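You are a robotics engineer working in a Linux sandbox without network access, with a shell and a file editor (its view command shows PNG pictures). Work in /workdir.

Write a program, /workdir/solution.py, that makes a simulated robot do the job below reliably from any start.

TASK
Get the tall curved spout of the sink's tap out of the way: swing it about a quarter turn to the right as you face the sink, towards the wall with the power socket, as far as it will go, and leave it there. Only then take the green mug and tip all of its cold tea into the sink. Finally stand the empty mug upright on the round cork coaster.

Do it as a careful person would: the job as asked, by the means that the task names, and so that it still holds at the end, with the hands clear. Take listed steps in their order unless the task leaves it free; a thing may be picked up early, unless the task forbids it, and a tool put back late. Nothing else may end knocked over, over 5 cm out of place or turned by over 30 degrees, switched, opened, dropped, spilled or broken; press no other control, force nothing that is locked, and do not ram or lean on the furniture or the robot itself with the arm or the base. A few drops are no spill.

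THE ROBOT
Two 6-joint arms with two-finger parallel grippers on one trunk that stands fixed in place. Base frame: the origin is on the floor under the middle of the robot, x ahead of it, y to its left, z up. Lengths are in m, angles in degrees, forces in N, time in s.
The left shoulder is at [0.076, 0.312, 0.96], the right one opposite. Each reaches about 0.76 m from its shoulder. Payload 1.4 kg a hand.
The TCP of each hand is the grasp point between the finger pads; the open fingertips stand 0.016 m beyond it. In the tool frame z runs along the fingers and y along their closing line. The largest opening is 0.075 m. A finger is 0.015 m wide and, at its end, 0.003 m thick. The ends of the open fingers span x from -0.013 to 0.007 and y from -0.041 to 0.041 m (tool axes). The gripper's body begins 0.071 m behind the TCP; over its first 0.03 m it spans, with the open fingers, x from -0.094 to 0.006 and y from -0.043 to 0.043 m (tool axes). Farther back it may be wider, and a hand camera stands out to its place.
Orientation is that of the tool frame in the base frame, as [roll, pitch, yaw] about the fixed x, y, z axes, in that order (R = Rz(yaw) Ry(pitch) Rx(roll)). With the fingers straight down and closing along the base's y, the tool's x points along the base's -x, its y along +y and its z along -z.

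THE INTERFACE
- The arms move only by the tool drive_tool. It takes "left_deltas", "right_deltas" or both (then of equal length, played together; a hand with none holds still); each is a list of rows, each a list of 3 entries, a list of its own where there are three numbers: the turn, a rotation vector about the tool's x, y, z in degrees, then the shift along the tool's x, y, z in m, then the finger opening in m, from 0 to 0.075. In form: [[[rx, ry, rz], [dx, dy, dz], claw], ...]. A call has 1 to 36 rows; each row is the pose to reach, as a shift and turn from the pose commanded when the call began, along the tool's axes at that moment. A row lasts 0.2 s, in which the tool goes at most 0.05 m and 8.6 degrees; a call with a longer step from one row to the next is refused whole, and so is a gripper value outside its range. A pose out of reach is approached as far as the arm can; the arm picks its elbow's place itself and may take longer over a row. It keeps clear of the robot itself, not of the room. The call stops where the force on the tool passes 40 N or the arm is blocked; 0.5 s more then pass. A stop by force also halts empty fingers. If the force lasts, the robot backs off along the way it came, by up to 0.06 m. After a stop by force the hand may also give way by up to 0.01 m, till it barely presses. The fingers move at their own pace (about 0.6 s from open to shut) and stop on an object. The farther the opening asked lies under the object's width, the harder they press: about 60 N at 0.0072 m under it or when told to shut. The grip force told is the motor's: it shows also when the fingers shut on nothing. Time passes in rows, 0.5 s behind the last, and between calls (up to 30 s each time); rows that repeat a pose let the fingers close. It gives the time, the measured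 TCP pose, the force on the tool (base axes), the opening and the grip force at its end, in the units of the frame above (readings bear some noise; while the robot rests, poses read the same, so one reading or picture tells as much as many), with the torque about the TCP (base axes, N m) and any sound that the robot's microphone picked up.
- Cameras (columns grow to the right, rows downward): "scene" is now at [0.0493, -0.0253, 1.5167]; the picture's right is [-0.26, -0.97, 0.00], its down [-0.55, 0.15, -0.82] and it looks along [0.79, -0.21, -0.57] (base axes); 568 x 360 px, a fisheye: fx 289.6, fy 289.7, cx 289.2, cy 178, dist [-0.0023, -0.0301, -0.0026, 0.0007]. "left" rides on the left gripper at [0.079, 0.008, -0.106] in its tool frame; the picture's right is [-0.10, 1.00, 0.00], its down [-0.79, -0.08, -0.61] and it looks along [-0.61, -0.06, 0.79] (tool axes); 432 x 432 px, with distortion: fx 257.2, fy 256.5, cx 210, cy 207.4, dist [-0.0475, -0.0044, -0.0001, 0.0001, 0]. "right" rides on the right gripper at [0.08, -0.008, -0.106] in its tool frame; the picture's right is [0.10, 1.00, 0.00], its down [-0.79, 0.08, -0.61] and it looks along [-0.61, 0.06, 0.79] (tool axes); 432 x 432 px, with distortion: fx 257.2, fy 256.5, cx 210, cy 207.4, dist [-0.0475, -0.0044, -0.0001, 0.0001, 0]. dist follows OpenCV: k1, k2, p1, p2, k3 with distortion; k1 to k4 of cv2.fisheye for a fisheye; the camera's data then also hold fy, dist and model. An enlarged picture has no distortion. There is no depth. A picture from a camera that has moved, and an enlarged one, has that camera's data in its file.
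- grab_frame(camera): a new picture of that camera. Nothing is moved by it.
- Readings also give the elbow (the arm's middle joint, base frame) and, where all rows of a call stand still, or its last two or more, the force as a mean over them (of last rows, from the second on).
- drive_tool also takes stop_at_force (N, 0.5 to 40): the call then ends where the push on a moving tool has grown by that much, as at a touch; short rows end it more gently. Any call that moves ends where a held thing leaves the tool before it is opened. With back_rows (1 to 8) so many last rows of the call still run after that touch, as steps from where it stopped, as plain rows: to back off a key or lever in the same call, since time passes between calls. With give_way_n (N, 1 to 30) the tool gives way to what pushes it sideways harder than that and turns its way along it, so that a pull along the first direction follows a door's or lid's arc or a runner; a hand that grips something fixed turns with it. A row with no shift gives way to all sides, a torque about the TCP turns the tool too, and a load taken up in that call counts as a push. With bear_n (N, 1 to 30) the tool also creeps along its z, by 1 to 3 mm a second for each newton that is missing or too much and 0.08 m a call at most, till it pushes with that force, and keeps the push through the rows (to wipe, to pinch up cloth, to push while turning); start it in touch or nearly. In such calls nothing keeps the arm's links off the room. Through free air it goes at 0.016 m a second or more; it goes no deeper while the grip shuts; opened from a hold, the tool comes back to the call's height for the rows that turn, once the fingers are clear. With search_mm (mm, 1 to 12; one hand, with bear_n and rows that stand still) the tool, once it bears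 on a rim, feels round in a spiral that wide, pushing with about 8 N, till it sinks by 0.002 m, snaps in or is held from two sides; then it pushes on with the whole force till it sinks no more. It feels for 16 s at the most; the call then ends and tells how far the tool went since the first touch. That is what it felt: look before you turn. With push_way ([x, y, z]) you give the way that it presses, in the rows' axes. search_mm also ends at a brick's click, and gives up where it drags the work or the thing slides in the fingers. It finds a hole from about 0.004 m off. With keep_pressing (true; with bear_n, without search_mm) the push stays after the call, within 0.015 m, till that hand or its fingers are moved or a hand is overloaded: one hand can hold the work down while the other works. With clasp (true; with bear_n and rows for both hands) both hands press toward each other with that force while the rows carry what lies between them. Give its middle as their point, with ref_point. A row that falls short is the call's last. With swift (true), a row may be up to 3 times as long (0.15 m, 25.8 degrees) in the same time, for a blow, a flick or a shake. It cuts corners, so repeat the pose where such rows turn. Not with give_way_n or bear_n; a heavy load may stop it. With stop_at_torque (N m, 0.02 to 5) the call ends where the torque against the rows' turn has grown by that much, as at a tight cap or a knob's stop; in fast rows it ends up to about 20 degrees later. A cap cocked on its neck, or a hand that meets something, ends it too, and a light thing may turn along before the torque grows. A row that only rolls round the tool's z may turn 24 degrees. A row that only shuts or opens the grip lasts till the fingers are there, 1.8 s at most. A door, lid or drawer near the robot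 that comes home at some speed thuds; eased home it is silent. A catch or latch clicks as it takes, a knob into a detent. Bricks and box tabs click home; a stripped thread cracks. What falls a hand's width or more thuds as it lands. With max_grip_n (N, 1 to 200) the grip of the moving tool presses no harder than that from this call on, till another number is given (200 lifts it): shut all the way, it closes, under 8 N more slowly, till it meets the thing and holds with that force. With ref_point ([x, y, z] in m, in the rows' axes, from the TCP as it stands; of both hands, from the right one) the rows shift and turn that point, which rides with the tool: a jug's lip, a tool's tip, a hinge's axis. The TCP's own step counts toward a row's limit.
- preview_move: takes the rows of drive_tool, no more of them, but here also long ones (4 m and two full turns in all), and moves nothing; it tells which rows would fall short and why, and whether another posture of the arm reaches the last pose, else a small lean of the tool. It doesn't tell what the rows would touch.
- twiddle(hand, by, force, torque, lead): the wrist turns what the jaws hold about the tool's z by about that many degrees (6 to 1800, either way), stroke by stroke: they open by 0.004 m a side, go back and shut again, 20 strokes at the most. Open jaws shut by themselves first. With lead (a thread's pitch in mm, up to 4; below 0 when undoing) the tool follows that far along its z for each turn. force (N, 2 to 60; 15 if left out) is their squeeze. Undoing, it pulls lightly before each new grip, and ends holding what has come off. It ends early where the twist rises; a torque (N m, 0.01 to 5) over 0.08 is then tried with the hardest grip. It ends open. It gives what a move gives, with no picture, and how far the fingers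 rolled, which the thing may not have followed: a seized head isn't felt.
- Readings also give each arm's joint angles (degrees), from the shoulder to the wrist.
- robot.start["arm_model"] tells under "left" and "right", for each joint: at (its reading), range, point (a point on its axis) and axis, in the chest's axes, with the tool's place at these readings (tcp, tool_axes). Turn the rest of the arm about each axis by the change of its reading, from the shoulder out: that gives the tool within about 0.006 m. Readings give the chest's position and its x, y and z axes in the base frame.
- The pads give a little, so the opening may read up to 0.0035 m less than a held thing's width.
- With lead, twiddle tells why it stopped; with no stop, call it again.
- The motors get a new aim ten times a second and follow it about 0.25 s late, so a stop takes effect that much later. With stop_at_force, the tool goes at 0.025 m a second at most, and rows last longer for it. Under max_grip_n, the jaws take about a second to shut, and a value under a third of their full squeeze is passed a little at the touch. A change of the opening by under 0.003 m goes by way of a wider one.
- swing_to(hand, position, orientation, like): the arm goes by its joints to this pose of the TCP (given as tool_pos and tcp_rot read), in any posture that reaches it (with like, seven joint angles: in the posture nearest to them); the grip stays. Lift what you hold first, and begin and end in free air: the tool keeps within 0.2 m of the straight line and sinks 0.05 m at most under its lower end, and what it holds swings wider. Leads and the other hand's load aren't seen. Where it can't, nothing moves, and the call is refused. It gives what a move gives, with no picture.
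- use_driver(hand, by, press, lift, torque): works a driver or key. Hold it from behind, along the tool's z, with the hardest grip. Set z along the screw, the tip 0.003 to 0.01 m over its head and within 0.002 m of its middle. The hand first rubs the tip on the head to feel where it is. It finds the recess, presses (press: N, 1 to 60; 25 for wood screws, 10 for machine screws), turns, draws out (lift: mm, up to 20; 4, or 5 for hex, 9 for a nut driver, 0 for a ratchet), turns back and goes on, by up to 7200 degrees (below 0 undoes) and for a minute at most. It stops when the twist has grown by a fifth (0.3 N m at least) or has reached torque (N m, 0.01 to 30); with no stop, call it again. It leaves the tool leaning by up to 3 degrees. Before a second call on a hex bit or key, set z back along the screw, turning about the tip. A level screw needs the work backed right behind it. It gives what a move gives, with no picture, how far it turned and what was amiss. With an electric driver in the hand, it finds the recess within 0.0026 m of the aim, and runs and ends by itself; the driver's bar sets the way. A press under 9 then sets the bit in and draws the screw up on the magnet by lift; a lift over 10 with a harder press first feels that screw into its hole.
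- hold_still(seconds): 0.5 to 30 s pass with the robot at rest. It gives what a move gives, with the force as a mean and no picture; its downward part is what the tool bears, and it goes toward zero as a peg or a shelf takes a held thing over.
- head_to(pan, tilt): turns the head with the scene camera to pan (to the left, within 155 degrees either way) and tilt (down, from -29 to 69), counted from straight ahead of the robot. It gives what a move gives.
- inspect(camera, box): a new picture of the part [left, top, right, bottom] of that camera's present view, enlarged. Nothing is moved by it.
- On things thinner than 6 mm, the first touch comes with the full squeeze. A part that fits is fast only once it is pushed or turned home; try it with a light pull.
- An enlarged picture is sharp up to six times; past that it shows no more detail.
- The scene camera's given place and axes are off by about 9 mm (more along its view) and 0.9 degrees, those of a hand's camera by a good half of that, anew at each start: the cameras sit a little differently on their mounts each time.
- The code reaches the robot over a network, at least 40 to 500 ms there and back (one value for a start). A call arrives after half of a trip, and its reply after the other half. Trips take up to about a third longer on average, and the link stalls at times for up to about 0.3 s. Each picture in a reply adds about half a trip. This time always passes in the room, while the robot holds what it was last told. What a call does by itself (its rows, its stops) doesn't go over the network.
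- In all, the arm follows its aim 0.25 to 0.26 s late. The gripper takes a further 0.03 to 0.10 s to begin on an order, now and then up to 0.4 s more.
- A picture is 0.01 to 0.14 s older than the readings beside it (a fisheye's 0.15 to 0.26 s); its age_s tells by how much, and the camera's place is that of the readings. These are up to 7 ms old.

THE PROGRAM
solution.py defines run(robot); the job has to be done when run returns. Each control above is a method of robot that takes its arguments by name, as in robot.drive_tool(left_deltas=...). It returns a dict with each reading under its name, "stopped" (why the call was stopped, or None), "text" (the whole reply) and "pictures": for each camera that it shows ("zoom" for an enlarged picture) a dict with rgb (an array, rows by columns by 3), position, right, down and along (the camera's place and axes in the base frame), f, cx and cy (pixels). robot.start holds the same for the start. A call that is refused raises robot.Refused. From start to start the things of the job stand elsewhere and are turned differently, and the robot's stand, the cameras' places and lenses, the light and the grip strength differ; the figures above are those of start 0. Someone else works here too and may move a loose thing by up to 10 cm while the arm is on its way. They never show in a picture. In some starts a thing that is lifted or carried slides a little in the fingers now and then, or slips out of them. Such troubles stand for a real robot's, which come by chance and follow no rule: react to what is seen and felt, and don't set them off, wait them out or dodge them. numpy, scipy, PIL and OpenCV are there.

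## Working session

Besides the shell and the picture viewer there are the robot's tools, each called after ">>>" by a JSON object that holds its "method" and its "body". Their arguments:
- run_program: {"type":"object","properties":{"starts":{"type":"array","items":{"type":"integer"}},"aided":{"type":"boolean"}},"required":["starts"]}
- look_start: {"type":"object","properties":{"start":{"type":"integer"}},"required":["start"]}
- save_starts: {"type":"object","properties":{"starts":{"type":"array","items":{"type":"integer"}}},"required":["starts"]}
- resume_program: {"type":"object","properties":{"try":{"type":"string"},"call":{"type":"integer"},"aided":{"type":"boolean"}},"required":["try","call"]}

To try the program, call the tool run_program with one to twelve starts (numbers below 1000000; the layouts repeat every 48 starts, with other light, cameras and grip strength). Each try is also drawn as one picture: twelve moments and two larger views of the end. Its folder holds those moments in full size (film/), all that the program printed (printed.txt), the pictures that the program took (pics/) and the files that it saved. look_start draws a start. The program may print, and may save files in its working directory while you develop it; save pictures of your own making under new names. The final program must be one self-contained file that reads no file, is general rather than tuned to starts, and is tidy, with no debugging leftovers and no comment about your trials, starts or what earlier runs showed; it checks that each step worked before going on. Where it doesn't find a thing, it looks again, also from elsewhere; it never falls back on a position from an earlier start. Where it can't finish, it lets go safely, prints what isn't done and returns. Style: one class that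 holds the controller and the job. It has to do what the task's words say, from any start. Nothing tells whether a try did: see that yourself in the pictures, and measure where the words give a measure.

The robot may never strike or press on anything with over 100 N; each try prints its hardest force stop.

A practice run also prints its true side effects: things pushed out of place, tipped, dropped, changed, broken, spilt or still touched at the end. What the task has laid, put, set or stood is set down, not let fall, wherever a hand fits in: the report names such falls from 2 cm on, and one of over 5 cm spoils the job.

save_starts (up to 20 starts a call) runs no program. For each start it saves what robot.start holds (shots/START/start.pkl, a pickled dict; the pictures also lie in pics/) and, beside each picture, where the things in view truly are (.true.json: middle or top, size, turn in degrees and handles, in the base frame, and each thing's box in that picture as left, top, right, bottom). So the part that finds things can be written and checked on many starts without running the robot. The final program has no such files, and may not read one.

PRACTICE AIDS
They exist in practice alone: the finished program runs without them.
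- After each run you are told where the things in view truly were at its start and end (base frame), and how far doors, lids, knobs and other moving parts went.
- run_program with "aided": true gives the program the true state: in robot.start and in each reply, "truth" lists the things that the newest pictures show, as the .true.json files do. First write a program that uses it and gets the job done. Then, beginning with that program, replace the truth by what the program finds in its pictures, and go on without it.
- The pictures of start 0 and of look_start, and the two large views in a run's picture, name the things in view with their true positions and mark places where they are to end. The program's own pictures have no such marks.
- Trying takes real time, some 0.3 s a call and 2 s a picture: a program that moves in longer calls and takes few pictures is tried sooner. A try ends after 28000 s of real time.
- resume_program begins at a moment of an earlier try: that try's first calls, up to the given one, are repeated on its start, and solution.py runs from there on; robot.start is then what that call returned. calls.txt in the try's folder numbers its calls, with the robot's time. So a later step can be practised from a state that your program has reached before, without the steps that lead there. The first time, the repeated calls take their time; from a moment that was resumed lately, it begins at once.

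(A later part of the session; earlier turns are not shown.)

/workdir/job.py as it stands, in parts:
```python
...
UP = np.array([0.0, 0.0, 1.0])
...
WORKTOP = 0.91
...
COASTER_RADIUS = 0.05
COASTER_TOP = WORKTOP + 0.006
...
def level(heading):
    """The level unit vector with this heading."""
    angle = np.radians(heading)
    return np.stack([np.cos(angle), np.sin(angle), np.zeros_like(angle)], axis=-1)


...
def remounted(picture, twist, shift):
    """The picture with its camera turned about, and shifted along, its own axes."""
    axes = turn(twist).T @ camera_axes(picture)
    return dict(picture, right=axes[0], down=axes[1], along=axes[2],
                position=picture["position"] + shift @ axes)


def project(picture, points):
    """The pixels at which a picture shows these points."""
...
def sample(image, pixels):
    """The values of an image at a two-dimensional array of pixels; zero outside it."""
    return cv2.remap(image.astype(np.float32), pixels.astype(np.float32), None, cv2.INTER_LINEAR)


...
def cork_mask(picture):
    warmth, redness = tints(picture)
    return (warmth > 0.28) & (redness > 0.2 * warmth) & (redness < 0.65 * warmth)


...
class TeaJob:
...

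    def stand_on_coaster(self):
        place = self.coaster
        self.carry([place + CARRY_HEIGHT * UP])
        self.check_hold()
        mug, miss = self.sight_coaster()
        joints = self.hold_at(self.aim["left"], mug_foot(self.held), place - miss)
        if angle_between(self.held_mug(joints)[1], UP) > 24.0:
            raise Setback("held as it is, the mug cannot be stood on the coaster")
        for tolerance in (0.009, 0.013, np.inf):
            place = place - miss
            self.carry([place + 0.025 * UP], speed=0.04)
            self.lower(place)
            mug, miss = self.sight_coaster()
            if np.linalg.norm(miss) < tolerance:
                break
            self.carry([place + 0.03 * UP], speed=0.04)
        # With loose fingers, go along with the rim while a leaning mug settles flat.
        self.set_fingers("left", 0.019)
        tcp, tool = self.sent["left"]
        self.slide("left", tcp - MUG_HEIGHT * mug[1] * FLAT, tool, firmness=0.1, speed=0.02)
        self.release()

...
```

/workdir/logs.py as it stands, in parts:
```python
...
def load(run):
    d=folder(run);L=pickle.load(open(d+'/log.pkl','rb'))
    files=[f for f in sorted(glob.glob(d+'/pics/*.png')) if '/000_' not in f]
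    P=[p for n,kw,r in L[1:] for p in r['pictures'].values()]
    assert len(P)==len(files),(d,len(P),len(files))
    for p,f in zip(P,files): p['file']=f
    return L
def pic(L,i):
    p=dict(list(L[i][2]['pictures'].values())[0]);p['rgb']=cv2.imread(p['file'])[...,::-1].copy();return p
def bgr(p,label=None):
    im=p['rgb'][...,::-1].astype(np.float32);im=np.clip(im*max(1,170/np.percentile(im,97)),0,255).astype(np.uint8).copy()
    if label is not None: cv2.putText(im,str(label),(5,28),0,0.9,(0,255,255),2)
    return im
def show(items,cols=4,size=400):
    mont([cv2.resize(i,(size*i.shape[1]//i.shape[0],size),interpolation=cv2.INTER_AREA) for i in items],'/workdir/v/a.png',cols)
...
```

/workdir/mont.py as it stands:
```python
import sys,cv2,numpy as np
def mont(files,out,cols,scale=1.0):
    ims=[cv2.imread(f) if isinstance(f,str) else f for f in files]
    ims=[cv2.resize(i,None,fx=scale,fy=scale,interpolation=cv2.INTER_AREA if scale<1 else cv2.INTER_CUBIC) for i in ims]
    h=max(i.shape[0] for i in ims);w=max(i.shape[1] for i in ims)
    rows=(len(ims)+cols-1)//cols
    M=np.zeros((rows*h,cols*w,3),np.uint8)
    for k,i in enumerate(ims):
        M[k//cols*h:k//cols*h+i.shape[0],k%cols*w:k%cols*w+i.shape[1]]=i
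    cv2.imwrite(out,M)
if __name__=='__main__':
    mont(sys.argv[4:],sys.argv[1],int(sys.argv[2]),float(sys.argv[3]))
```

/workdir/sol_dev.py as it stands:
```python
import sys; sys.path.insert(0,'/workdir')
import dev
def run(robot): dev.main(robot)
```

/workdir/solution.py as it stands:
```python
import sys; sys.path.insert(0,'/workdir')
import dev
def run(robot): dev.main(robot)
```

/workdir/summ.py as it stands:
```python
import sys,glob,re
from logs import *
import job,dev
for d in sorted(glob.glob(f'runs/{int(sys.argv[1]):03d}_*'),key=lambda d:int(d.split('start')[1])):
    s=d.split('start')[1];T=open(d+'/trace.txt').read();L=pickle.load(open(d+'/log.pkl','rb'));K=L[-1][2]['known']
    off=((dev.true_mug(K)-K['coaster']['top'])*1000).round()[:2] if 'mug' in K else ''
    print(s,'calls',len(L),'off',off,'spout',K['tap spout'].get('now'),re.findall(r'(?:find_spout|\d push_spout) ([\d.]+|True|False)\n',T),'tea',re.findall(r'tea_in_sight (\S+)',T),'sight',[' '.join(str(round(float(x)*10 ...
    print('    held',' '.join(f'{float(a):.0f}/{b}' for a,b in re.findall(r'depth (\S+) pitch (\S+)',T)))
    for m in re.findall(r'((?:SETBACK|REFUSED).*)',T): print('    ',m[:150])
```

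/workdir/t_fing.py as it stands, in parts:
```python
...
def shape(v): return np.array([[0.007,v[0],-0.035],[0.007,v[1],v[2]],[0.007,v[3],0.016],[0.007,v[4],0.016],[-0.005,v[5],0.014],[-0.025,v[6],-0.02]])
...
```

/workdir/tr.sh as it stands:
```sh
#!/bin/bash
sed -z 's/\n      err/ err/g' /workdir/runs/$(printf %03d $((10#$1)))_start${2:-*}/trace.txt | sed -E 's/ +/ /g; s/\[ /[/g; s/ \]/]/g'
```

>>> {"method": "run_program", "body": {"starts": [48,49,50,51,53,103], "aided": true}}

```text
start 48: the program ran to its end; ended at 160 s after 94 calls; force stops 0; side effects: none; picture: runs/028_start48/film.png
truly, at the start (base frame, m): tap spout middle [0.811, -0.137, 1.182], turned to -30.0 degrees (shut 0.0, open 60.0); mug middle [0.469, 0.153, 0.957], turned 52.0 degrees; sink bowl middle [0.644, -0.176, 0.752], turned -90.0 degrees; coaster top [0.651, 0.224, 0.916], turned -98.0 degrees; kitchen scale tare button middle [0.442, 0.525, 0.929], slid to -0.0 (shut 0.0, open 0.002); sponge middle [0.448, 0.38, 0.926]; kitchen scale middle [0.528, 0.58, 0.919], turned -90.0 degrees; tap lever middle [0.878, -0.235, 0.982], turned to -0.0 degrees (shut 0.0, open 40.0); tumbler middle [0.628, 0.333, 0.956], turned -90.0 degrees; top service counter drawer middle [0.575, 0.493, 0.779], slid to 0.0 (shut 0.0, open 0.475); mug middle [0.488, -0.74, 0.957], turned -120.0 degrees
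truly, at the end (base frame, m): tap spout middle [0.839, -0.243, 1.182], turned to 60.0 degrees (shut 0.0, open 60.0); mug middle [0.59, 0.198, 0.957], turned 33.0 degrees; sink bowl middle [0.644, -0.176, 0.752], turned -90.0 degrees; coaster top [0.653, 0.225, 0.916], turned -97.0 degrees; kitchen scale tare button middle [0.442, 0.525, 0.929], slid to -0.0 (shut 0.0, open 0.002); sponge middle [0.448, 0.38, 0.926]; kitchen scale middle [0.528, 0.58, 0.919], turned -90.0 degrees; mug middle [0.488, -0.74, 0.957], turned -120.0 degrees
truly, parts that move: tap spout turns from 0 (shut) to 60 (open) degrees: -30 at the start, -30 to 60 on the way, 60 at the end; kitchen scale tare button slides from 0 (shut) to 2 (open) mm: -0 at the start, -0 to -0 on the way, -0 at the end; tap lever turns from 0 (shut) to 40 (open) degrees: -0 at the start, -0 to -0 on the way, -0 at the end; top service counter drawer slides from 0 (shut) to 475 (open) mm: 0 at the start, 0 to 0 on the way, 0 at the end; second service counter drawer slides from 0 (shut) to 475 (open) mm: 0 at the start, 0 to 0 on the way, 0 at the end

start 49: the program ran to its end; ended at 171 s after 103 calls; force stops 0; side effects: none; picture: runs/028_start49/film.png
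truly, at the start (base frame, m): tap spout middle [0.811, -0.137, 1.182], turned to -30.0 degrees (shut 0.0, open 60.0); mug middle [0.393, 0.178, 0.957], turned 63.0 degrees; sink bowl middle [0.644, -0.176, 0.752], turned -90.0 degrees; coaster top [0.642, 0.184, 0.916], turned 119.0 degrees; kitchen scale tare button middle [0.442, 0.525, 0.929], slid to -0.0 (shut 0.0, open 0.002); sponge middle [0.448, 0.38, 0.926]; kitchen scale middle [0.528, 0.58, 0.919], turned -90.0 degrees; tap lever middle [0.878, -0.235, 0.982], turned to -0.0 degrees (shut 0.0, open 40.0); top service counter drawer middle [0.575, 0.493, 0.779], slid to 0.0 (shut 0.0, open 0.475); tumbler middle [0.628, 0.325, 0.956], turned -90.0 degrees; mug middle [0.488, -0.74, 0.957], turned -120.0 degrees
truly, at the end (base frame, m): tap spout middle [0.839, -0.243, 1.182], turned to 60.0 degrees (shut 0.0, open 60.0); mug middle [0.646, 0.189, 0.963], turned 21.0 degrees; sink bowl middle [0.644, -0.176, 0.752], turned -90.0 degrees; coaster top [0.643, 0.184, 0.916], turned 120.0 degrees; sponge middle [0.448, 0.38, 0.926]; mug middle [0.488, -0.74, 0.957], turned -120.0 degrees; kitchen scale middle [0.528, 0.58, 0.919], turned -90.0 degrees
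truly, parts that move: tap spout turns from 0 (shut) to 60 (open) degrees: -30 at the start, -30 to 60 on the way, 60 at the end; kitchen scale tare button slides from 0 (shut) to 2 (open) mm: -0 at the start, -0 to -0 on the way, -0 at the end; tap lever turns from 0 (shut) to 40 (open) degrees: -0 at the start, -0 to -0 on the way, -0 at the end; top service counter drawer slides from 0 (shut) to 475 (open) mm: 0 at the start, 0 to 0 on the way, 0 at the end

start 50: the program ran to its end; ended at 148 s after 88 calls; force stops 0; side effects: none; picture: runs/028_start50/film.png
truly, at the start (base frame, m): tap spout middle [0.811, -0.137, 1.182], turned to -30.0 degrees (shut 0.0, open 60.0); mug middle [0.451, 0.184, 0.957], turned 166.0 degrees; sink bowl middle [0.644, -0.176, 0.752], turned -90.0 degrees; coaster top [0.608, 0.256, 0.916], turned 177.0 degrees; kitchen scale tare button middle [0.442, 0.525, 0.929], slid to -0.0 (shut 0.0, open 0.002); sponge middle [0.448, 0.38, 0.926]; kitchen scale middle [0.528, 0.58, 0.919], turned -90.0 degrees; tap lever middle [0.878, -0.235, 0.982], turned to -0.0 degrees (shut 0.0, open 40.0); top service counter drawer middle [0.575, 0.493, 0.779], slid to 0.0 (shut 0.0, open 0.475); mug middle [0.488, -0.74, 0.957], turned -120.0 degrees; coaster middle [0.608, 0.256, 0.913], turned 177.0 degrees; tumbler middle [0.659, 0.37, 0.956], turned -90.0 degrees
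truly, at the end (base frame, m): tap spout middle [0.839, -0.243, 1.182], turned to 60.0 degrees (shut 0.0, open 60.0); mug middle [0.589, 0.26, 0.963], turned 161.0 degrees; sink bowl middle [0.644, -0.176, 0.752], turned -90.0 degrees; sponge middle [0.448, 0.38, 0.926]; kitchen scale middle [0.528, 0.58, 0.919], turned -90.0 degrees; mug middle [0.488, -0.74, 0.957], turned -120.0 degrees
truly, parts that move: tap spout turns from 0 (shut) to 60 (open) degrees: -30 at the start, -30 to 60 on the way, 60 at the end; kitchen scale tare button slides from 0 (shut) to 2 (open) mm: -0 at the start, -0 to -0 on the way, -0 at the end; tap lever turns from 0 (shut) to 40 (open) degrees: -0 at the start, -0 to -0 on the way, -0 at the end; top service counter drawer slides from 0 (shut) to 475 (open) mm: 0 at the start, 0 to 0 on the way, 0 at the end; spray bottle trigger turns from 0 (shut) to 20 (open) degrees: -0 at the start, -0 to -0 on the way, -0 at the end; second service counter drawer slides from 0 (shut) to 475 (open) mm: 0 at the start, 0 to 0 on the way, 0 at the end

start 51: the program ran to its end; ended at 173 s after 96 calls; force stops 0; side effects: none; picture: runs/028_start51/film.png
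truly, at the start (base frame, m): tap spout middle [0.811, -0.037, 1.182], turned to -30.0 degrees (shut 0.0, open 60.0); mug middle [0.415, 0.306, 0.957], turned 111.0 degrees; sink bowl middle [0.644, -0.076, 0.752], turned -90.0 degrees; coaster top [0.596, 0.255, 0.916], turned -39.0 degrees; sponge middle [0.448, 0.48, 0.926]; kitchen scale middle [0.528, 0.68, 0.919], turned -90.0 degrees; tumbler middle [0.628, 0.524, 0.956], turned -90.0 degrees; tap lever middle [0.878, -0.135, 0.982], turned to -0.0 degrees (shut 0.0, open 40.0); coaster middle [0.596, 0.255, 0.913], turned -39.0 degrees; mug middle [0.488, -0.64, 0.957], turned -120.0 degrees; top service counter drawer middle [0.575, 0.593, 0.779], slid to 0.0 (shut 0.0, open 0.475)
truly, at the end (base frame, m): tap spout middle [0.839, -0.143, 1.182], turned to 60.0 degrees (shut 0.0, open 60.0); mug middle [0.576, 0.262, 0.963], turned 148.0 degrees; sink bowl middle [0.644, -0.076, 0.752], turned -90.0 degrees; sponge middle [0.448, 0.48, 0.926]; mug middle [0.488, -0.64, 0.957], turned -120.0 degrees; kitchen scale middle [0.528, 0.68, 0.919], turned -90.0 degrees; teapot lid middle [0.507, -0.844, 1.039], turned -100.0 degrees; tumbler middle [0.628, 0.524, 0.956], turned -90.0 degrees; teapot middle [0.508, -0.84, 0.969], turned -100.0 degrees
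truly, parts that move: tap spout turns from 0 (shut) to 60 (open) degrees: -30 at the start, -30 to 60 on the way, 60 at the end; tap lever turns from 0 (shut) to 40 (open) degrees: -0 at the start, -0 to -0 on the way, -0 at the end; top service counter drawer slides from 0 (shut) to 475 (open) mm: 0 at the start, 0 to 0 on the way, 0 at the end; kitchen scale tare button slides from 0 (shut) to 2 (open) mm: -0 at the start, -0 to -0 on the way, -0 at the end

start 53: the program ran to its end; ended at 154 s after 87 calls; force stops 0; side effects: none; picture: runs/028_start53/film.png
truly, at the start (base frame, m): tap spout middle [0.811, -0.137, 1.182], turned to -30.0 degrees (shut 0.0, open 60.0); mug middle [0.428, 0.22, 0.957], turned 56.0 degrees; sink bowl middle [0.644, -0.176, 0.752], turned -90.0 degrees; coaster top [0.712, 0.153, 0.916], turned 119.0 degrees; kitchen scale tare button middle [0.442, 0.525, 0.929], slid to -0.0 (shut 0.0, open 0.002); sponge middle [0.448, 0.38, 0.926]; kitchen scale middle [0.528, 0.58, 0.919], turned -90.0 degrees; tap lever middle [0.878, -0.235, 0.982], turned to -0.0 degrees (shut 0.0, open 40.0); top service counter drawer middle [0.575, 0.493, 0.779], slid to 0.0 (shut 0.0, open 0.475); mug middle [0.488, -0.74, 0.957], turned -120.0 degrees; tumbler middle [0.659, 0.37, 0.956], turned -90.0 degrees
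truly, at the end (base frame, m): tap spout middle [0.839, -0.243, 1.182], turned to 60.0 degrees (shut 0.0, open 60.0); mug middle [0.724, 0.17, 0.963], turned 51.0 degrees; sink bowl middle [0.644, -0.176, 0.752], turned -90.0 degrees; coaster top [0.712, 0.153, 0.916], turned 119.0 degrees; sponge middle [0.448, 0.38, 0.926]; mug middle [0.488, -0.74, 0.957], turned -120.0 degrees; kitchen scale middle [0.528, 0.58, 0.919], turned -90.0 degrees
truly, parts that move: tap spout turns from 0 (shut) to 60 (open) degrees: -30 at the start, -30 to 60 on the way, 60 at the end; kitchen scale tare button slides from 0 (shut) to 2 (open) mm: -0 at the start, -0 to -0 on the way, -0 at the end; tap lever turns from 0 (shut) to 40 (open) degrees: -0 at the start, -0 to -0 on the way, -0 at the end; top service counter drawer slides from 0 (shut) to 475 (open) mm: 0 at the start, 0 to 0 on the way, 0 at the end

start 103: the program ran to its end; ended at 146 s after 88 calls; force stops 0; side effects: none; picture: runs/028_start103/film.png
truly, at the start (base frame, m): tap spout middle [0.811, -0.087, 1.182], turned to -30.0 degrees (shut 0.0, open 60.0); mug middle [0.394, 0.207, 0.957], turned -32.0 degrees; sink bowl middle [0.644, -0.126, 0.752], turned -90.0 degrees; coaster top [0.651, 0.228, 0.916], turned -93.0 degrees; sponge middle [0.448, 0.43, 0.926]; kitchen scale middle [0.528, 0.63, 0.919], turned -90.0 degrees; mug middle [0.488, -0.69, 0.957], turned -120.0 degrees; tumbler middle [0.628, 0.488, 0.956], turned -90.0 degrees; tap lever middle [0.878, -0.185, 0.982], turned to -0.0 degrees (shut 0.0, open 40.0); top service counter drawer middle [0.575, 0.543, 0.779], slid to 0.0 (shut 0.0, open 0.475)
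truly, at the end (base frame, m): tap spout middle [0.839, -0.193, 1.182], turned to 60.0 degrees (shut 0.0, open 60.0); mug middle [0.588, 0.182, 0.957], turned -38.0 degrees; sink bowl middle [0.644, -0.126, 0.752], turned -90.0 degrees; coaster top [0.652, 0.229, 0.916], turned -93.0 degrees; kitchen scale tare button middle [0.442, 0.575, 0.929], slid to -0.0 (shut 0.0, open 0.002); sponge middle [0.448, 0.43, 0.926]; mug middle [0.488, -0.69, 0.957], turned -120.0 degrees; kitchen scale middle [0.528, 0.63, 0.919], turned -90.0 degrees; tumbler middle [0.628, 0.488, 0.956], turned -90.0 degrees
truly, parts that move: tap spout turns from 0 (shut) to 60 (open) degrees: -30 at the start, -30 to 60 on the way, 60 at the end; tap lever turns from 0 (shut) to 40 (open) degrees: -0 at the start, -0 to -0 on the way, -0 at the end; top service counter drawer slides from 0 (shut) to 475 (open) mm: 0 at the start, 0 to 0 on the way, 0 at the end; kitchen scale tare button slides from 0 (shut) to 2 (open) mm: -0 at the start, -0 to -0 on the way, -0 at the end
```

```bash
cd /workdir && cp sol_dev.py solution.py; python3 summ.py 28 | grep -v 'not to be seen'; grep FAULT runs/028_*/trace.txt
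```

```text
48 calls 95 off [-79. -37.] spout 60.0 ['150.0', 'True', '241.5'] tea ['0.0'] sight ['-1 8', '3 5']
    held 19/42 19/44 19/44 18/43 19/44 19/44 19/45
     SETBACK the mug has been moved
49 calls 104 off [-15.  -2.] spout 60.0 ['150.0', 'True', '240.0'] tea ['0.0'] sight ['-80 -11', '19 -2', '-2 2']
    held 20/41 21/41 21/43 21/38 20/38 20/41 20/42 22/39 20/43 20/47
     SETBACK the left arm stopped in row 20 (left hand): the held thing left the tool; the commanded pose is now the measured one
50 calls 89 off [-2. -2.] spout 60.0 ['150.0', 'True', '241.5'] tea ['0.0'] sight ['-22 86', '4 2']
    held 24/46 24/46 23/55 23/55 10/54 6/53 4/51
     SETBACK the mug is not where the hand expects it
51 calls 97 off [-5. -2.] spout 60.0 ['150.0', 'False', '175.5', 'True', '241.5'] tea ['0.0'] sight ['-44 73', '10 6', '-1 0']
    held 22/46 22/46 22/51 22/52 24/52 22/53 23/53
     SETBACK the mug has been moved
53 calls 88 off [0. 2.] spout 60.0 ['150.0', 'True', '240.0'] tea ['0.0'] sight ['-100 5', '4 4']
    held 21/39 21/41 20/46 20/46 23/47 24/47 20/47
     SETBACK the mug is not where the hand expects it
103 calls 89 off [-79. -35.] spout 60.0 ['150.0', 'True', '241.5'] tea ['0.0'] sight ['-11 4', '4 2']
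    held 23/44 23/44 23/49 24/49 25/50 24/49 24/50
runs/028_start103/trace.txt:FAULT D [-0.037 -0.018  0.   ]
runs/028_start103/trace.txt:FAULT coaster [0.568 0.188 0.916]
runs/028_start48/trace.txt:FAULT A [-0.065 -0.033  0.   ]
runs/028_start48/trace.txt:FAULT coaster [0.578 0.188 0.916]
runs/028_start49/trace.txt:FAULT C [ 0.041 -0.002  0.   ]
runs/028_start49/trace.txt:FAULT coaster [0.559 0.174 0.916]
runs/028_start50/trace.txt:FAULT D [0.039 0.07  0.   ]
runs/028_start50/trace.txt:FAULT coaster [0.563 0.339 0.916]
runs/028_start51/trace.txt:FAULT A [0.02  0.036 0.   ]
runs/028_start51/trace.txt:FAULT coaster [0.556 0.327 0.916]
runs/028_start53/trace.txt:FAULT C [0.048 0.005 0.   ]
runs/028_start53/trace.txt:FAULT coaster [0.623 0.159 0.916]
```

```bash
cd /workdir && for s in 48 103 49; do ./tr.sh 28 $s | sed -n '/FAULT coaster/,$p' | grep -v -e 'park<' | sed -E 's/stand_on_coaster/soc/' | cut -c1-150; echo; done
```

```text
FAULT coaster [0.578 0.188 0.916]
65 carry<soc l [0.595 0.217 1.036] w 10.2 q [8 30 63 41 84 -7] [0.576 0.189 0.994] 5 err [3 -1 -3]
 66 fit [0.579 0.187 1.055] lean[-1. -0.] h26 m0.92
 held ahead -6 left -33 depth 19.1 pitch 45 side 1
 67 fit [0.585 0.193 1.045] lean[5. -2.] h26 m0.99
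 67 match_coaster None
 69 match_coaster None
 70 match_coaster None
 71 match_coaster None
 71 sight_coaster [-0.001 0.008 0.] droop 0.007
72 carry<soc l [0.594 0.213 1.033] w 10.1 q [8 30 64 40 84 -7] [0.576 0.188 0.992] 5 err [0 4 9]
73 carry<lower<soc l [0.596 0.211 1.001] w 10.1 q [8 30 71 34 84 -7] [0.577 0.187 0.959] 5 err [2 2 6]
74 lower<soc l [0.596 0.211 0.999] w 10.1 q [8 30 72 33 84 -7] [0.578 0.186 0.959] 5 err [2 2 4]
 75 fit [0.588 0.189 1.01] lean[5. -2.] h25 m0.98
 75 match_coaster None
 77 match_coaster None
 78 match_coaster None
 79 match_coaster None
 80 match_coaster None
 80 sight_coaster [0.003 0.005 -0.] droop 0.006
81 set_fingers<soc l [0.595 0.211 0.998] w 19.3 q [8 30 72 34 84 -7] [0.574 0.188 0.957] 0 err [1 2 3]
82 soc l [0.587 0.213 0.988] w 19.2 q [8 29 74 33 84 -7] [0.574 0.188 0.957] 0 err [1 0 -7]
83 set_fingers<release<soc l [0.587 0.212 0.988] w 28.7 q [8 29 74 33 84 -7] [0.574 0.188 0.957] 0 err [1 0 -7]
84 release<soc l [0.585 0.212 1.071] w 28.7 q [8 31 53 51 84 -7] [0.574 0.188 0.957] 0 err [-1 0 4]
85 release<soc l [0.508 0.237 1.125] w 28.7 q [6 15 62 58 83 -8] [0.574 0.188 0.957] 0 err [4 -1 -3]
 89 fit [0.582 0.193 1.006] lean[0. 0.] h0 m0.99
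 89 fit [0.582 0.193 1.006] lean[0. 0.] h30 m0.99
 89 find_mug [0.582 0.193 1.006] lean[0. 0.] h30 foot [0.581 0.193 0.911] true [0.574 0.188 0.957] 33.0
 91 match_coaster None
 92 match_coaster None
 93 match_coaster None
 94 match_coaster None

FAULT coaster [0.568 0.188 0.916]
58 carry<soc l [0.586 0.218 1.036] w 10.6 q [8 34 54 51 84 -10] [0.565 0.192 0.995] 6 err [1 0 -1]
 59 fit [0.568 0.188 1.06] lean[-1. -0.] h-42 m0.96
 held ahead -7 left -33 depth 23.9 pitch 50 side 2
 60 fit [0.566 0.187 1.048] lean[6. -3.] h-42 m0.93
 60 match_coaster None
 62 match_coaster None
 63 match_coaster None
 64 match_coaster None
 65 match_coaster None
 65 sight_coaster [-0.011 0.004 0.] droop 0.01
66 carry<soc l [0.596 0.215 1.03] w 10.6 q [8 36 53 50 84 -10] [0.575 0.191 0.989] 6 err [0 1 8]
67 carry<lower<soc l [0.599 0.214 1.] w 10.6 q [8 35 61 43 84 -10] [0.578 0.19 0.959] 6 err [3 0 7]
68 lower<soc l [0.598 0.216 0.998] w 10.6 q [8 35 62 42 84 -10] [0.578 0.19 0.959] 6 err [2 2 5]
 69 fit [0.58 0.186 1.01] lean[5. -3.] h-42 m0.93
 69 match_coaster None
 71 match_coaster None
 72 match_coaster None
 73 match_coaster None
 74 match_coaster None
 74 sight_coaster [0.004 0.002 -0.] droop 0.01
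75 set_fingers<soc l [0.597 0.214 0.998] w 18.8 q [8 34 62 42 84 -10] [0.573 0.194 0.957] 0 err [1 0 5]
76 soc l [0.588 0.218 0.987] w 18.8 q [8 33 66 41 84 -10] [0.573 0.194 0.957] 0 err [1 -1 -7]
77 set_fingers<release<soc l [0.588 0.218 0.986] w 27.9 q [8 33 66 41 84 -10] [0.573 0.194 0.957] 0 err [1 -1 -7]
78 release<soc l [0.587 0.219 1.073] w 27.9 q [8 40 34 65 84 -10] [0.573 0.194 0.957] 0 err [-1 0 2]
79 release<soc l [0.507 0.244 1.13] w 27.9 q [6 22 49 70 83 -11] [0.573 0.194 0.957] 0 err [3 -1 -1]
 83 fit [0.57 0.192 1.007] lean[0. -0.] h0 m0.93
 83 fit [0.569 0.192 1.008] lean[0. -0.] h-42 m0.93
 83 find_mug [0.569 0.192 1.008] lean[0. -0.] h-42 foot [0.569 0.192 0.913] true [0.573 0.194 0.957] -38.0
 85 match_coaster None
 86 match_coaster None
 87 match_coaster None
 88 match_coaster None

FAULT coaster [0.559 0.174 0.916]
78 carry<soc l [0.576 0.204 1.013] w 10.4 q [9 25 76 33 84 -7] [0.558 0.172 0.994] 6 err [1 0 -4]
 79 fit [0.56 0.174 1.033] lean[-3. 1.] h13 m0.92
 held ahead -4 left -33 depth 19.9 pitch 47 side 1
 80 fit [0.559 0.165 1.042] lean[-6. 0.] h13 m0.97
 80 match_coaster None
 82 match_coaster None
 83 match_coaster [0.648 0.176 0.916]
 83 sight_coaster [-0.08 -0.011 0.] droop -0.013
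84 carry<soc l [0.648 0.217 1.009] w 7.1 q [8 50 34 52 87 -5] [0.636 0.181 0.989] 11 err [-3 -1 7]
85 carry<lower<soc l [0.655 0.217 0.991] w 7.1 q [7 49 42 45 84 -8] [0.644 0.182 0.972] 12 err [2 0 17]
86 lower<soc l [0.656 0.216 0.99] w 7.1 q [7 48 43 44 84 -8] [0.645 0.182 0.972] 13 err [2 0 16]
 87 fit [0.646 0.179 1.012] lean[-12. 2.] h15 m0.98
 87 match_coaster [0.648 0.177 0.916]
 87 sight_coaster [0.019 -0.002 0.] droop -0.003
88 carry<soc l [0.646 0.222 1.008] w 7.1 q [8 50 35 53 91 -1] [0.638 0.188 0.987] 10 err [0 3 -10]
89 carry<soc l [0.637 0.218 1.008] w 7.1 q [7 47 40 51 85 -8] [0.624 0.182 0.988] 10 err [2 0 -6]
90 carry<lower<soc l [0.635 0.218 0.991] w 7.1 q [7 43 51 43 85 -8] [0.623 0.183 0.971] 11 err [1 0 7]
91 lower<soc l [0.635 0.218 0.99] w 7.1 q [7 42 52 42 84 -8] [0.624 0.183 0.971] 11 err [1 0 6]
 92 fit [0.627 0.18 1.011] lean[-11. 1.] h15 m0.99
 92 match_coaster [0.647 0.176 0.916]
 92 sight_coaster [-0.002 0.002 0.] droop -0.002
93 set_fingers<soc l [0.636 0.217 0.99] w 18.9 q [7 43 52 42 84 -8] [0.629 0.182 0.965] 2 err [1 -1 6]
94 soc l [0.651 0.215 0.988] w 18.9 q [7 50 40 48 84 -8] [0.628 0.182 0.963] 0 err [-1 -1 4]
95 set_fingers<release<soc l [0.652 0.215 0.986] w 28.2 q [7 49 41 46 84 -8] [0.628 0.182 0.963] 0 err [-1 -1 2]
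96 release<soc l [0.653 0.215 1.049] w 28.2 q [7 47 34 49 84 -7] [0.628 0.182 0.963] 0 err [1 -1 -10]
97 release<soc l [0.51 0.255 1.115] w 28.2 q [4 16 62 59 82 -10] [0.628 0.182 0.963] 0 err [4 -3 -3]
 101 fit [0.639 0.177 1.007] lean[0. 0.] h0 m1.00
 101 fit [0.638 0.176 1.009] lean[0. 0.] h6 m1.00
 101 find_mug [0.638 0.176 1.009] lean[0. 0.] h6 foot [0.638 0.176 0.914] true [0.628 0.182 0.963] 21.0
 103 match_coaster [0.648 0.177 0.916]
```

```bash
cd /workdir && python3 - <<'E'
from logs import *
ims=[]
for run,cs in (('28:48',(67,68,90,91)),('28:103',(60,61,84,85)),('28:49',(80,92,102,103))):
    L=load(run)
    for i in cs:
        im=bgr(pic(L,i))
        if im.shape[1]==568: im=cv2.resize(im[120:300,90:270],(400,400))
        else: im=cv2.resize(im,(400,400),interpolation=cv2.INTER_AREA)
        cv2.putText(im,f'{run} {i}',(5,28),0,0.8,(0,255,255),2);ims.append(im)
show(ims)
E
```

```text
(no output)
```

View /workdir/v/a.png

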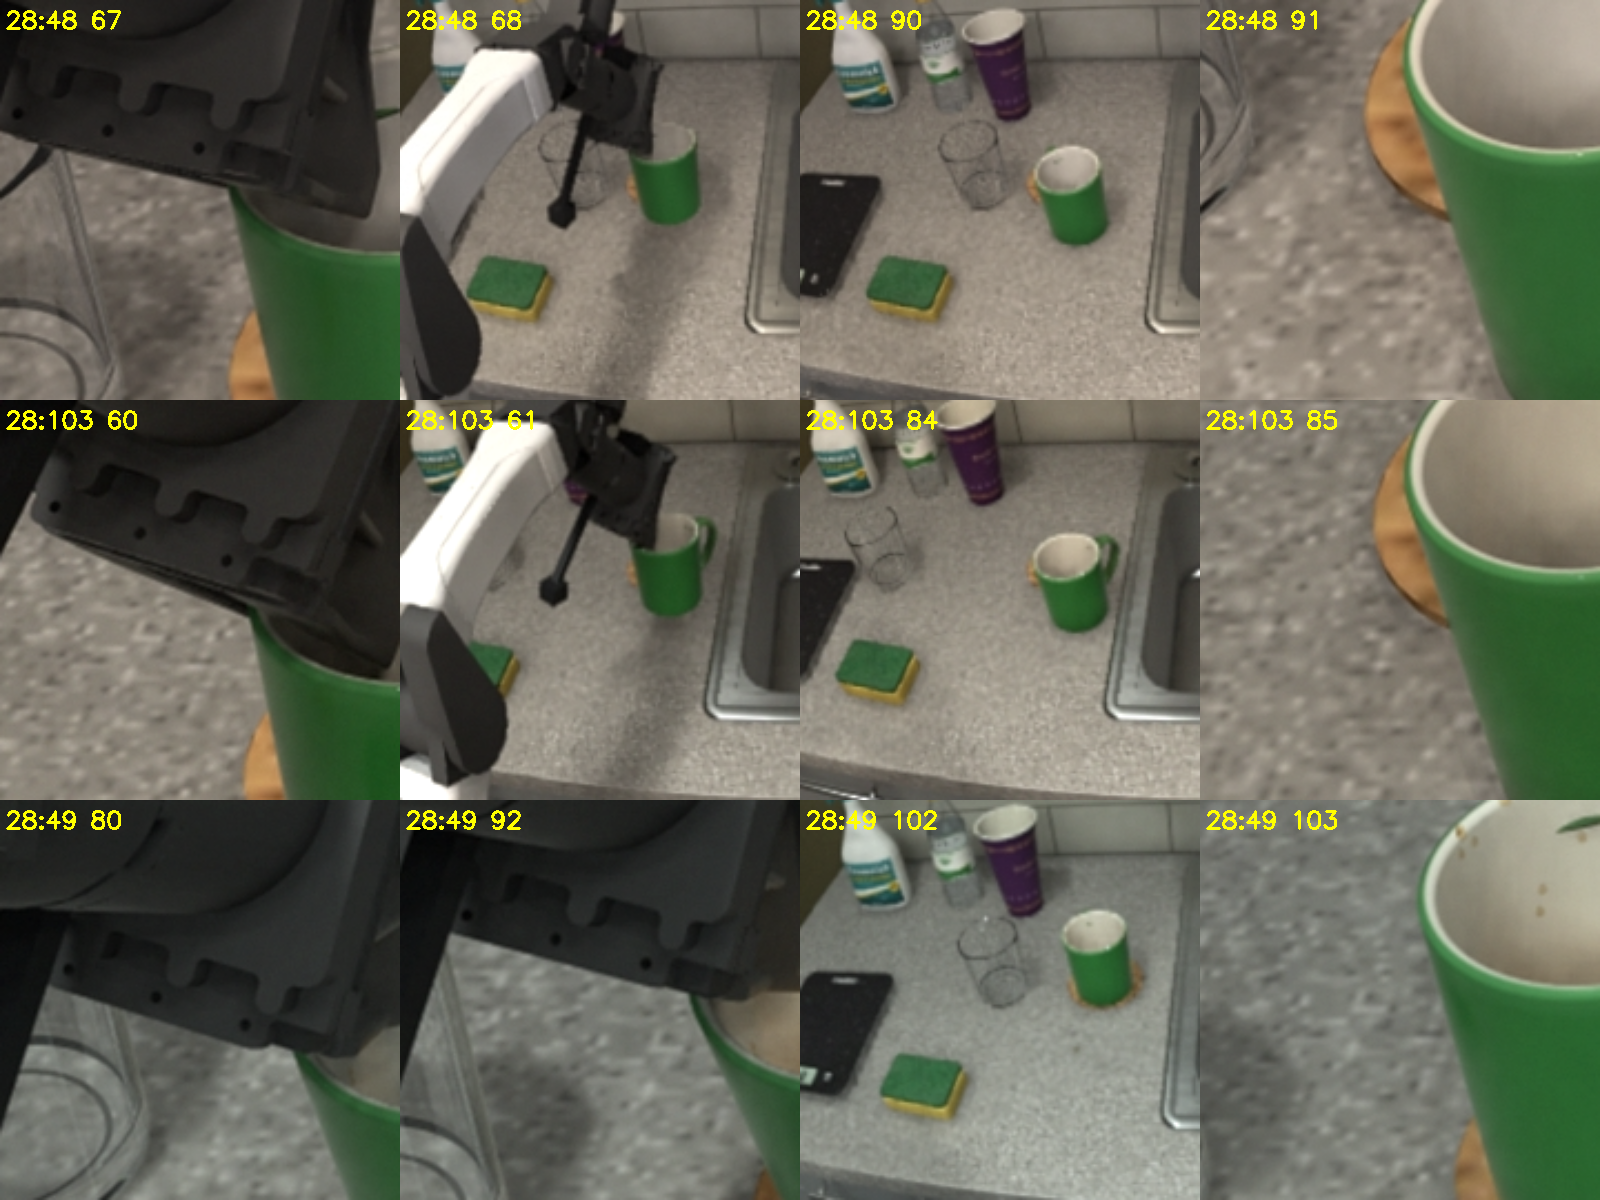

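```bash
cd /workdir && cat vf.py | head -20; cat > t_c.py <<'E'
import sys,glob,job,cv2,numpy as np
from logs import *
from job import *
from multiprocessing import Pool
def score(close,guess):
    cork = cv2.GaussianBlur(cork_mask(close).astype(np.float32), (0, 0), 2.0)
    shifts = np.mgrid[-0.045:0.045:0.0015, -0.045:0.045:0.0015, 0:1].reshape(3, -1, 1)
    middles = guess + shifts.transpose(1, 2, 0)
    core = middles - 0.5 * (COASTER_TOP - WORKTOP) * UP
    spokes = level(np.arange(0.0, 360.0, 5.0))
    inner, outer = (sample(cork, project(close, core + (COASTER_RADIUS + gap) * spokes)) for gap in (-0.003, 0.004))
    edge = (inner - 2.0 * outer).mean(axis=1)
    return edge.max(),middles[edge.argmax(),0]
def one(run):
    try: L=load(run)
    except Exception as e: return run+' x'
    o=[];first=None
    for i,(n,kw,r) in enumerate(L):
        if n=='inspect' and ('sight_coaster' in r['who'] or 'find_coaster' in r['who']):
            p=remounted(pic(L,i),*r['mount']);t=np.array(r['known']['coaster']['top'])
            px=project(p,t);h,w=p['rgb'].shape[:2]
            if 0.15*w<px[0]<0.85*w and 0.1*h<px[1]<0.9*h:
                s,m=score(p,t);first=m if first is None else first;o.append(f"{r['who'][0]}{s:.2f}/{np.linalg.norm(m-first)*1000:.0f}")
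            else:
                g=p['position']+p['along']*(COASTER_TOP-p['position'][2])/p['along'][2]
                o.append(f"FALSE{score(p,g)[0]:.2f}")
    return run+' '+' '.join(o)
runs=[f"{r}:{d.split('start')[1]}" for r in sys.argv[1:] for d in sorted(glob.glob(f'runs/{int(r):03d}_*'))]
with Pool(4) as P: print('\n'.join(P.map(one,runs)))
E
python3 t_c.py 16 19 21 22 24 28
```

```text
import sys,job
from logs import *
def mounted(L,i):
    p=pic(L,i);r=L[i][2]
    return job.remounted(p,*(r['hand_mount'] if 'left' in r['pictures'] else r['mount']))
def draw(im,p,m,col):
    for ring in job.mug_rings(m)[[0,2]]: cv2.polylines(im,[(job.project(p,ring)*8).astype(np.int32)],True,col,1,cv2.LINE_AA,3)
    cv2.polylines(im,[(job.project(p,job.mug_handle(m))*8).astype(np.int32)],False,col,1,cv2.LINE_AA,3)
if __name__=='__main__':
    L=load(sys.argv[1]);out=[]
    for i in map(int,sys.argv[2:]):
        p=mounted(L,i);im=bgr(p,i)
        for x,y in job.outline(job.green_mask(p)).astype(int): im[y,x]=(0,255,255)
        for g,sl,f,m in L[i][2].get('fits',[])[-1:]:
            draw(im,p,g,(255,128,0));draw(im,p,f,(0,0,255));print(i,g[0],f[0],np.degrees(f[1][:2]).round(),round(m,2))
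        out.append(im)
    show(out,4,432)
16:12 l0.86/0 l0.86/0 l0.86/0 l0.73/2 l0.48/3 l0.45/2 l0.45/2 l0.71/2 l0.56/2 l0.57/2
16:14 l0.82/0 l0.66/1 l0.43/1 l0.36/0 l0.36/0 l0.66/0 l0.55/0 l0.54/0
16:16 l0.78/0 l0.69/1 l0.64/1 l0.63/1
16:20 l0.78/0 l0.78/0 l0.65/1 l0.63/2 l0.66/0 l0.66/0 l0.66/0 l0.66/0 l0.66/0
16:22 l0.80/0 l0.81/2 l0.63/1 l0.66/0 l0.63/1 l0.63/1
16:9 
19:12 l0.85/0 l0.70/0 l0.64/1 l0.64/0
19:20 l0.76/0 l0.65/2 l0.76/0 l0.66/2 l0.61/2 l0.61/2 l0.62/3
19:22 l0.81/0 l0.71/1 l0.59/3 l0.59/1
19:57 l0.95/0 l0.64/2 l0.52/2 l0.54/2
19:9 l0.93/0 l0.66/1 l0.58/2 l0.59/2
21:1 l0.95/0 l0.95/0 l0.69/2 l0.66/2 l0.66/2
21:105 l0.93/0 l0.47/2 l0.43/2 l0.65/2
21:2 l0.78/0 l0.62/3 l0.60/3 l0.60/3
21:3 l0.95/0 l0.67/2 l0.62/1 l0.61/1
21:4 l0.96/0 l0.62/2 l0.51/2 l0.51/2
21:54 l0.93/0 l0.64/2 l0.42/2 l0.68/0
21:57 l0.94/0 l0.69/2 l0.59/2 l0.60/2
21:70 l0.91/0
21:79 l0.84/0 l0.73/2 l0.63/2 l0.63/2
21:9 l0.93/0 l0.66/1 l0.50/2 l0.52/2
22:1 l0.95/0 l0.72/2 l0.66/2 l0.66/2
22:10 l0.92/0 l0.64/1 l0.54/3 l0.54/3
22:11 l0.94/0 l0.65/2 l0.62/0 l0.61/1
22:13 l0.93/0 l0.67/1 l0.67/1 l0.64/1 l0.55/1
22:15 l0.94/0 l0.71/2 l0.68/2 l0.68/2
22:17 l0.93/0 l0.66/1 l0.57/2 l0.58/2
22:5 l0.92/0 l0.65/2 l0.66/2 l0.67/2
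22:7 l0.91/0 l0.71/2 l0.67/2 l0.66/0
22:70 l0.87/0 l0.88/2
22:8 l0.93/0 l0.73/2 l0.40/2 l0.65/3 l0.65/1
24:11 l0.92/0 l0.67/2 l0.66/2 l0.65/2
24:18 l0.93/0 l0.70/2 l0.67/2 l0.67/2
24:19 l0.97/0 l0.67/1 l0.67/0 l0.67/0
24:23 l0.88/0 l0.73/1 l0.65/1 l0.66/1
24:24 l0.96/0 l0.70/2 l0.67/2 l0.64/2 l0.66/1
24:27 l0.96/0 l0.71/2 l0.67/2 l0.67/1
24:28 l0.84/0 l0.67/3 l0.65/3 l0.64/3
24:29 l0.90/0 l0.71/2 l0.66/2 l0.66/1
24:30 l0.95/0 l0.67/0 l0.67/2 l0.67/2
24:60 l0.85/0 l0.73/3 l0.61/3 l0.64/1
24:68 l0.73/0 l0.73/0 l0.73/0 l0.65/1 l0.73/0 l0.73/0 l0.67/0 l0.57/1 l0.57/2
24:70 l0.90/0 l0.79/1 l0.61/3 l0.56/1
28:103 l0.90/0 l0.18/2 l0.18/2 FALSE0.00 FALSE0.00 FALSE0.00 l0.27/0 l0.27/0 FALSE0.00 FALSE0.00 FALSE0.00 l0.19/4 FALSE0.00 FALSE0.00 FALSE0.00
28:48 l0.89/0 l0.89/0 l0.19/2 l0.19/2 FALSE0.00 FALSE0.00 l0.25/2 l0.25/2 FALSE0.00 FALSE0.00 FALSE0.00 l0.22/3 FALSE0.00 FALSE0.00 FALSE0.00
28:49 l0.93/0 l0.49/1 l0.28/2 l0.28/2 l0.28/2 l0.67/2 l0.49/2 l0.64/2
28:50 l0.78/0 l0.78/0 FALSE0.00 FALSE0.00 l0.94/2 l0.53/4 l0.59/3
28:51 l0.93/0 l0.94/0 FALSE0.00 l0.91/0 l0.93/0 l0.62/0 l0.61/1 l0.60/1
28:53 l0.89/0 l0.89/0 l0.38/2 l0.38/2 l0.39/2 l0.65/2 l0.65/2
```

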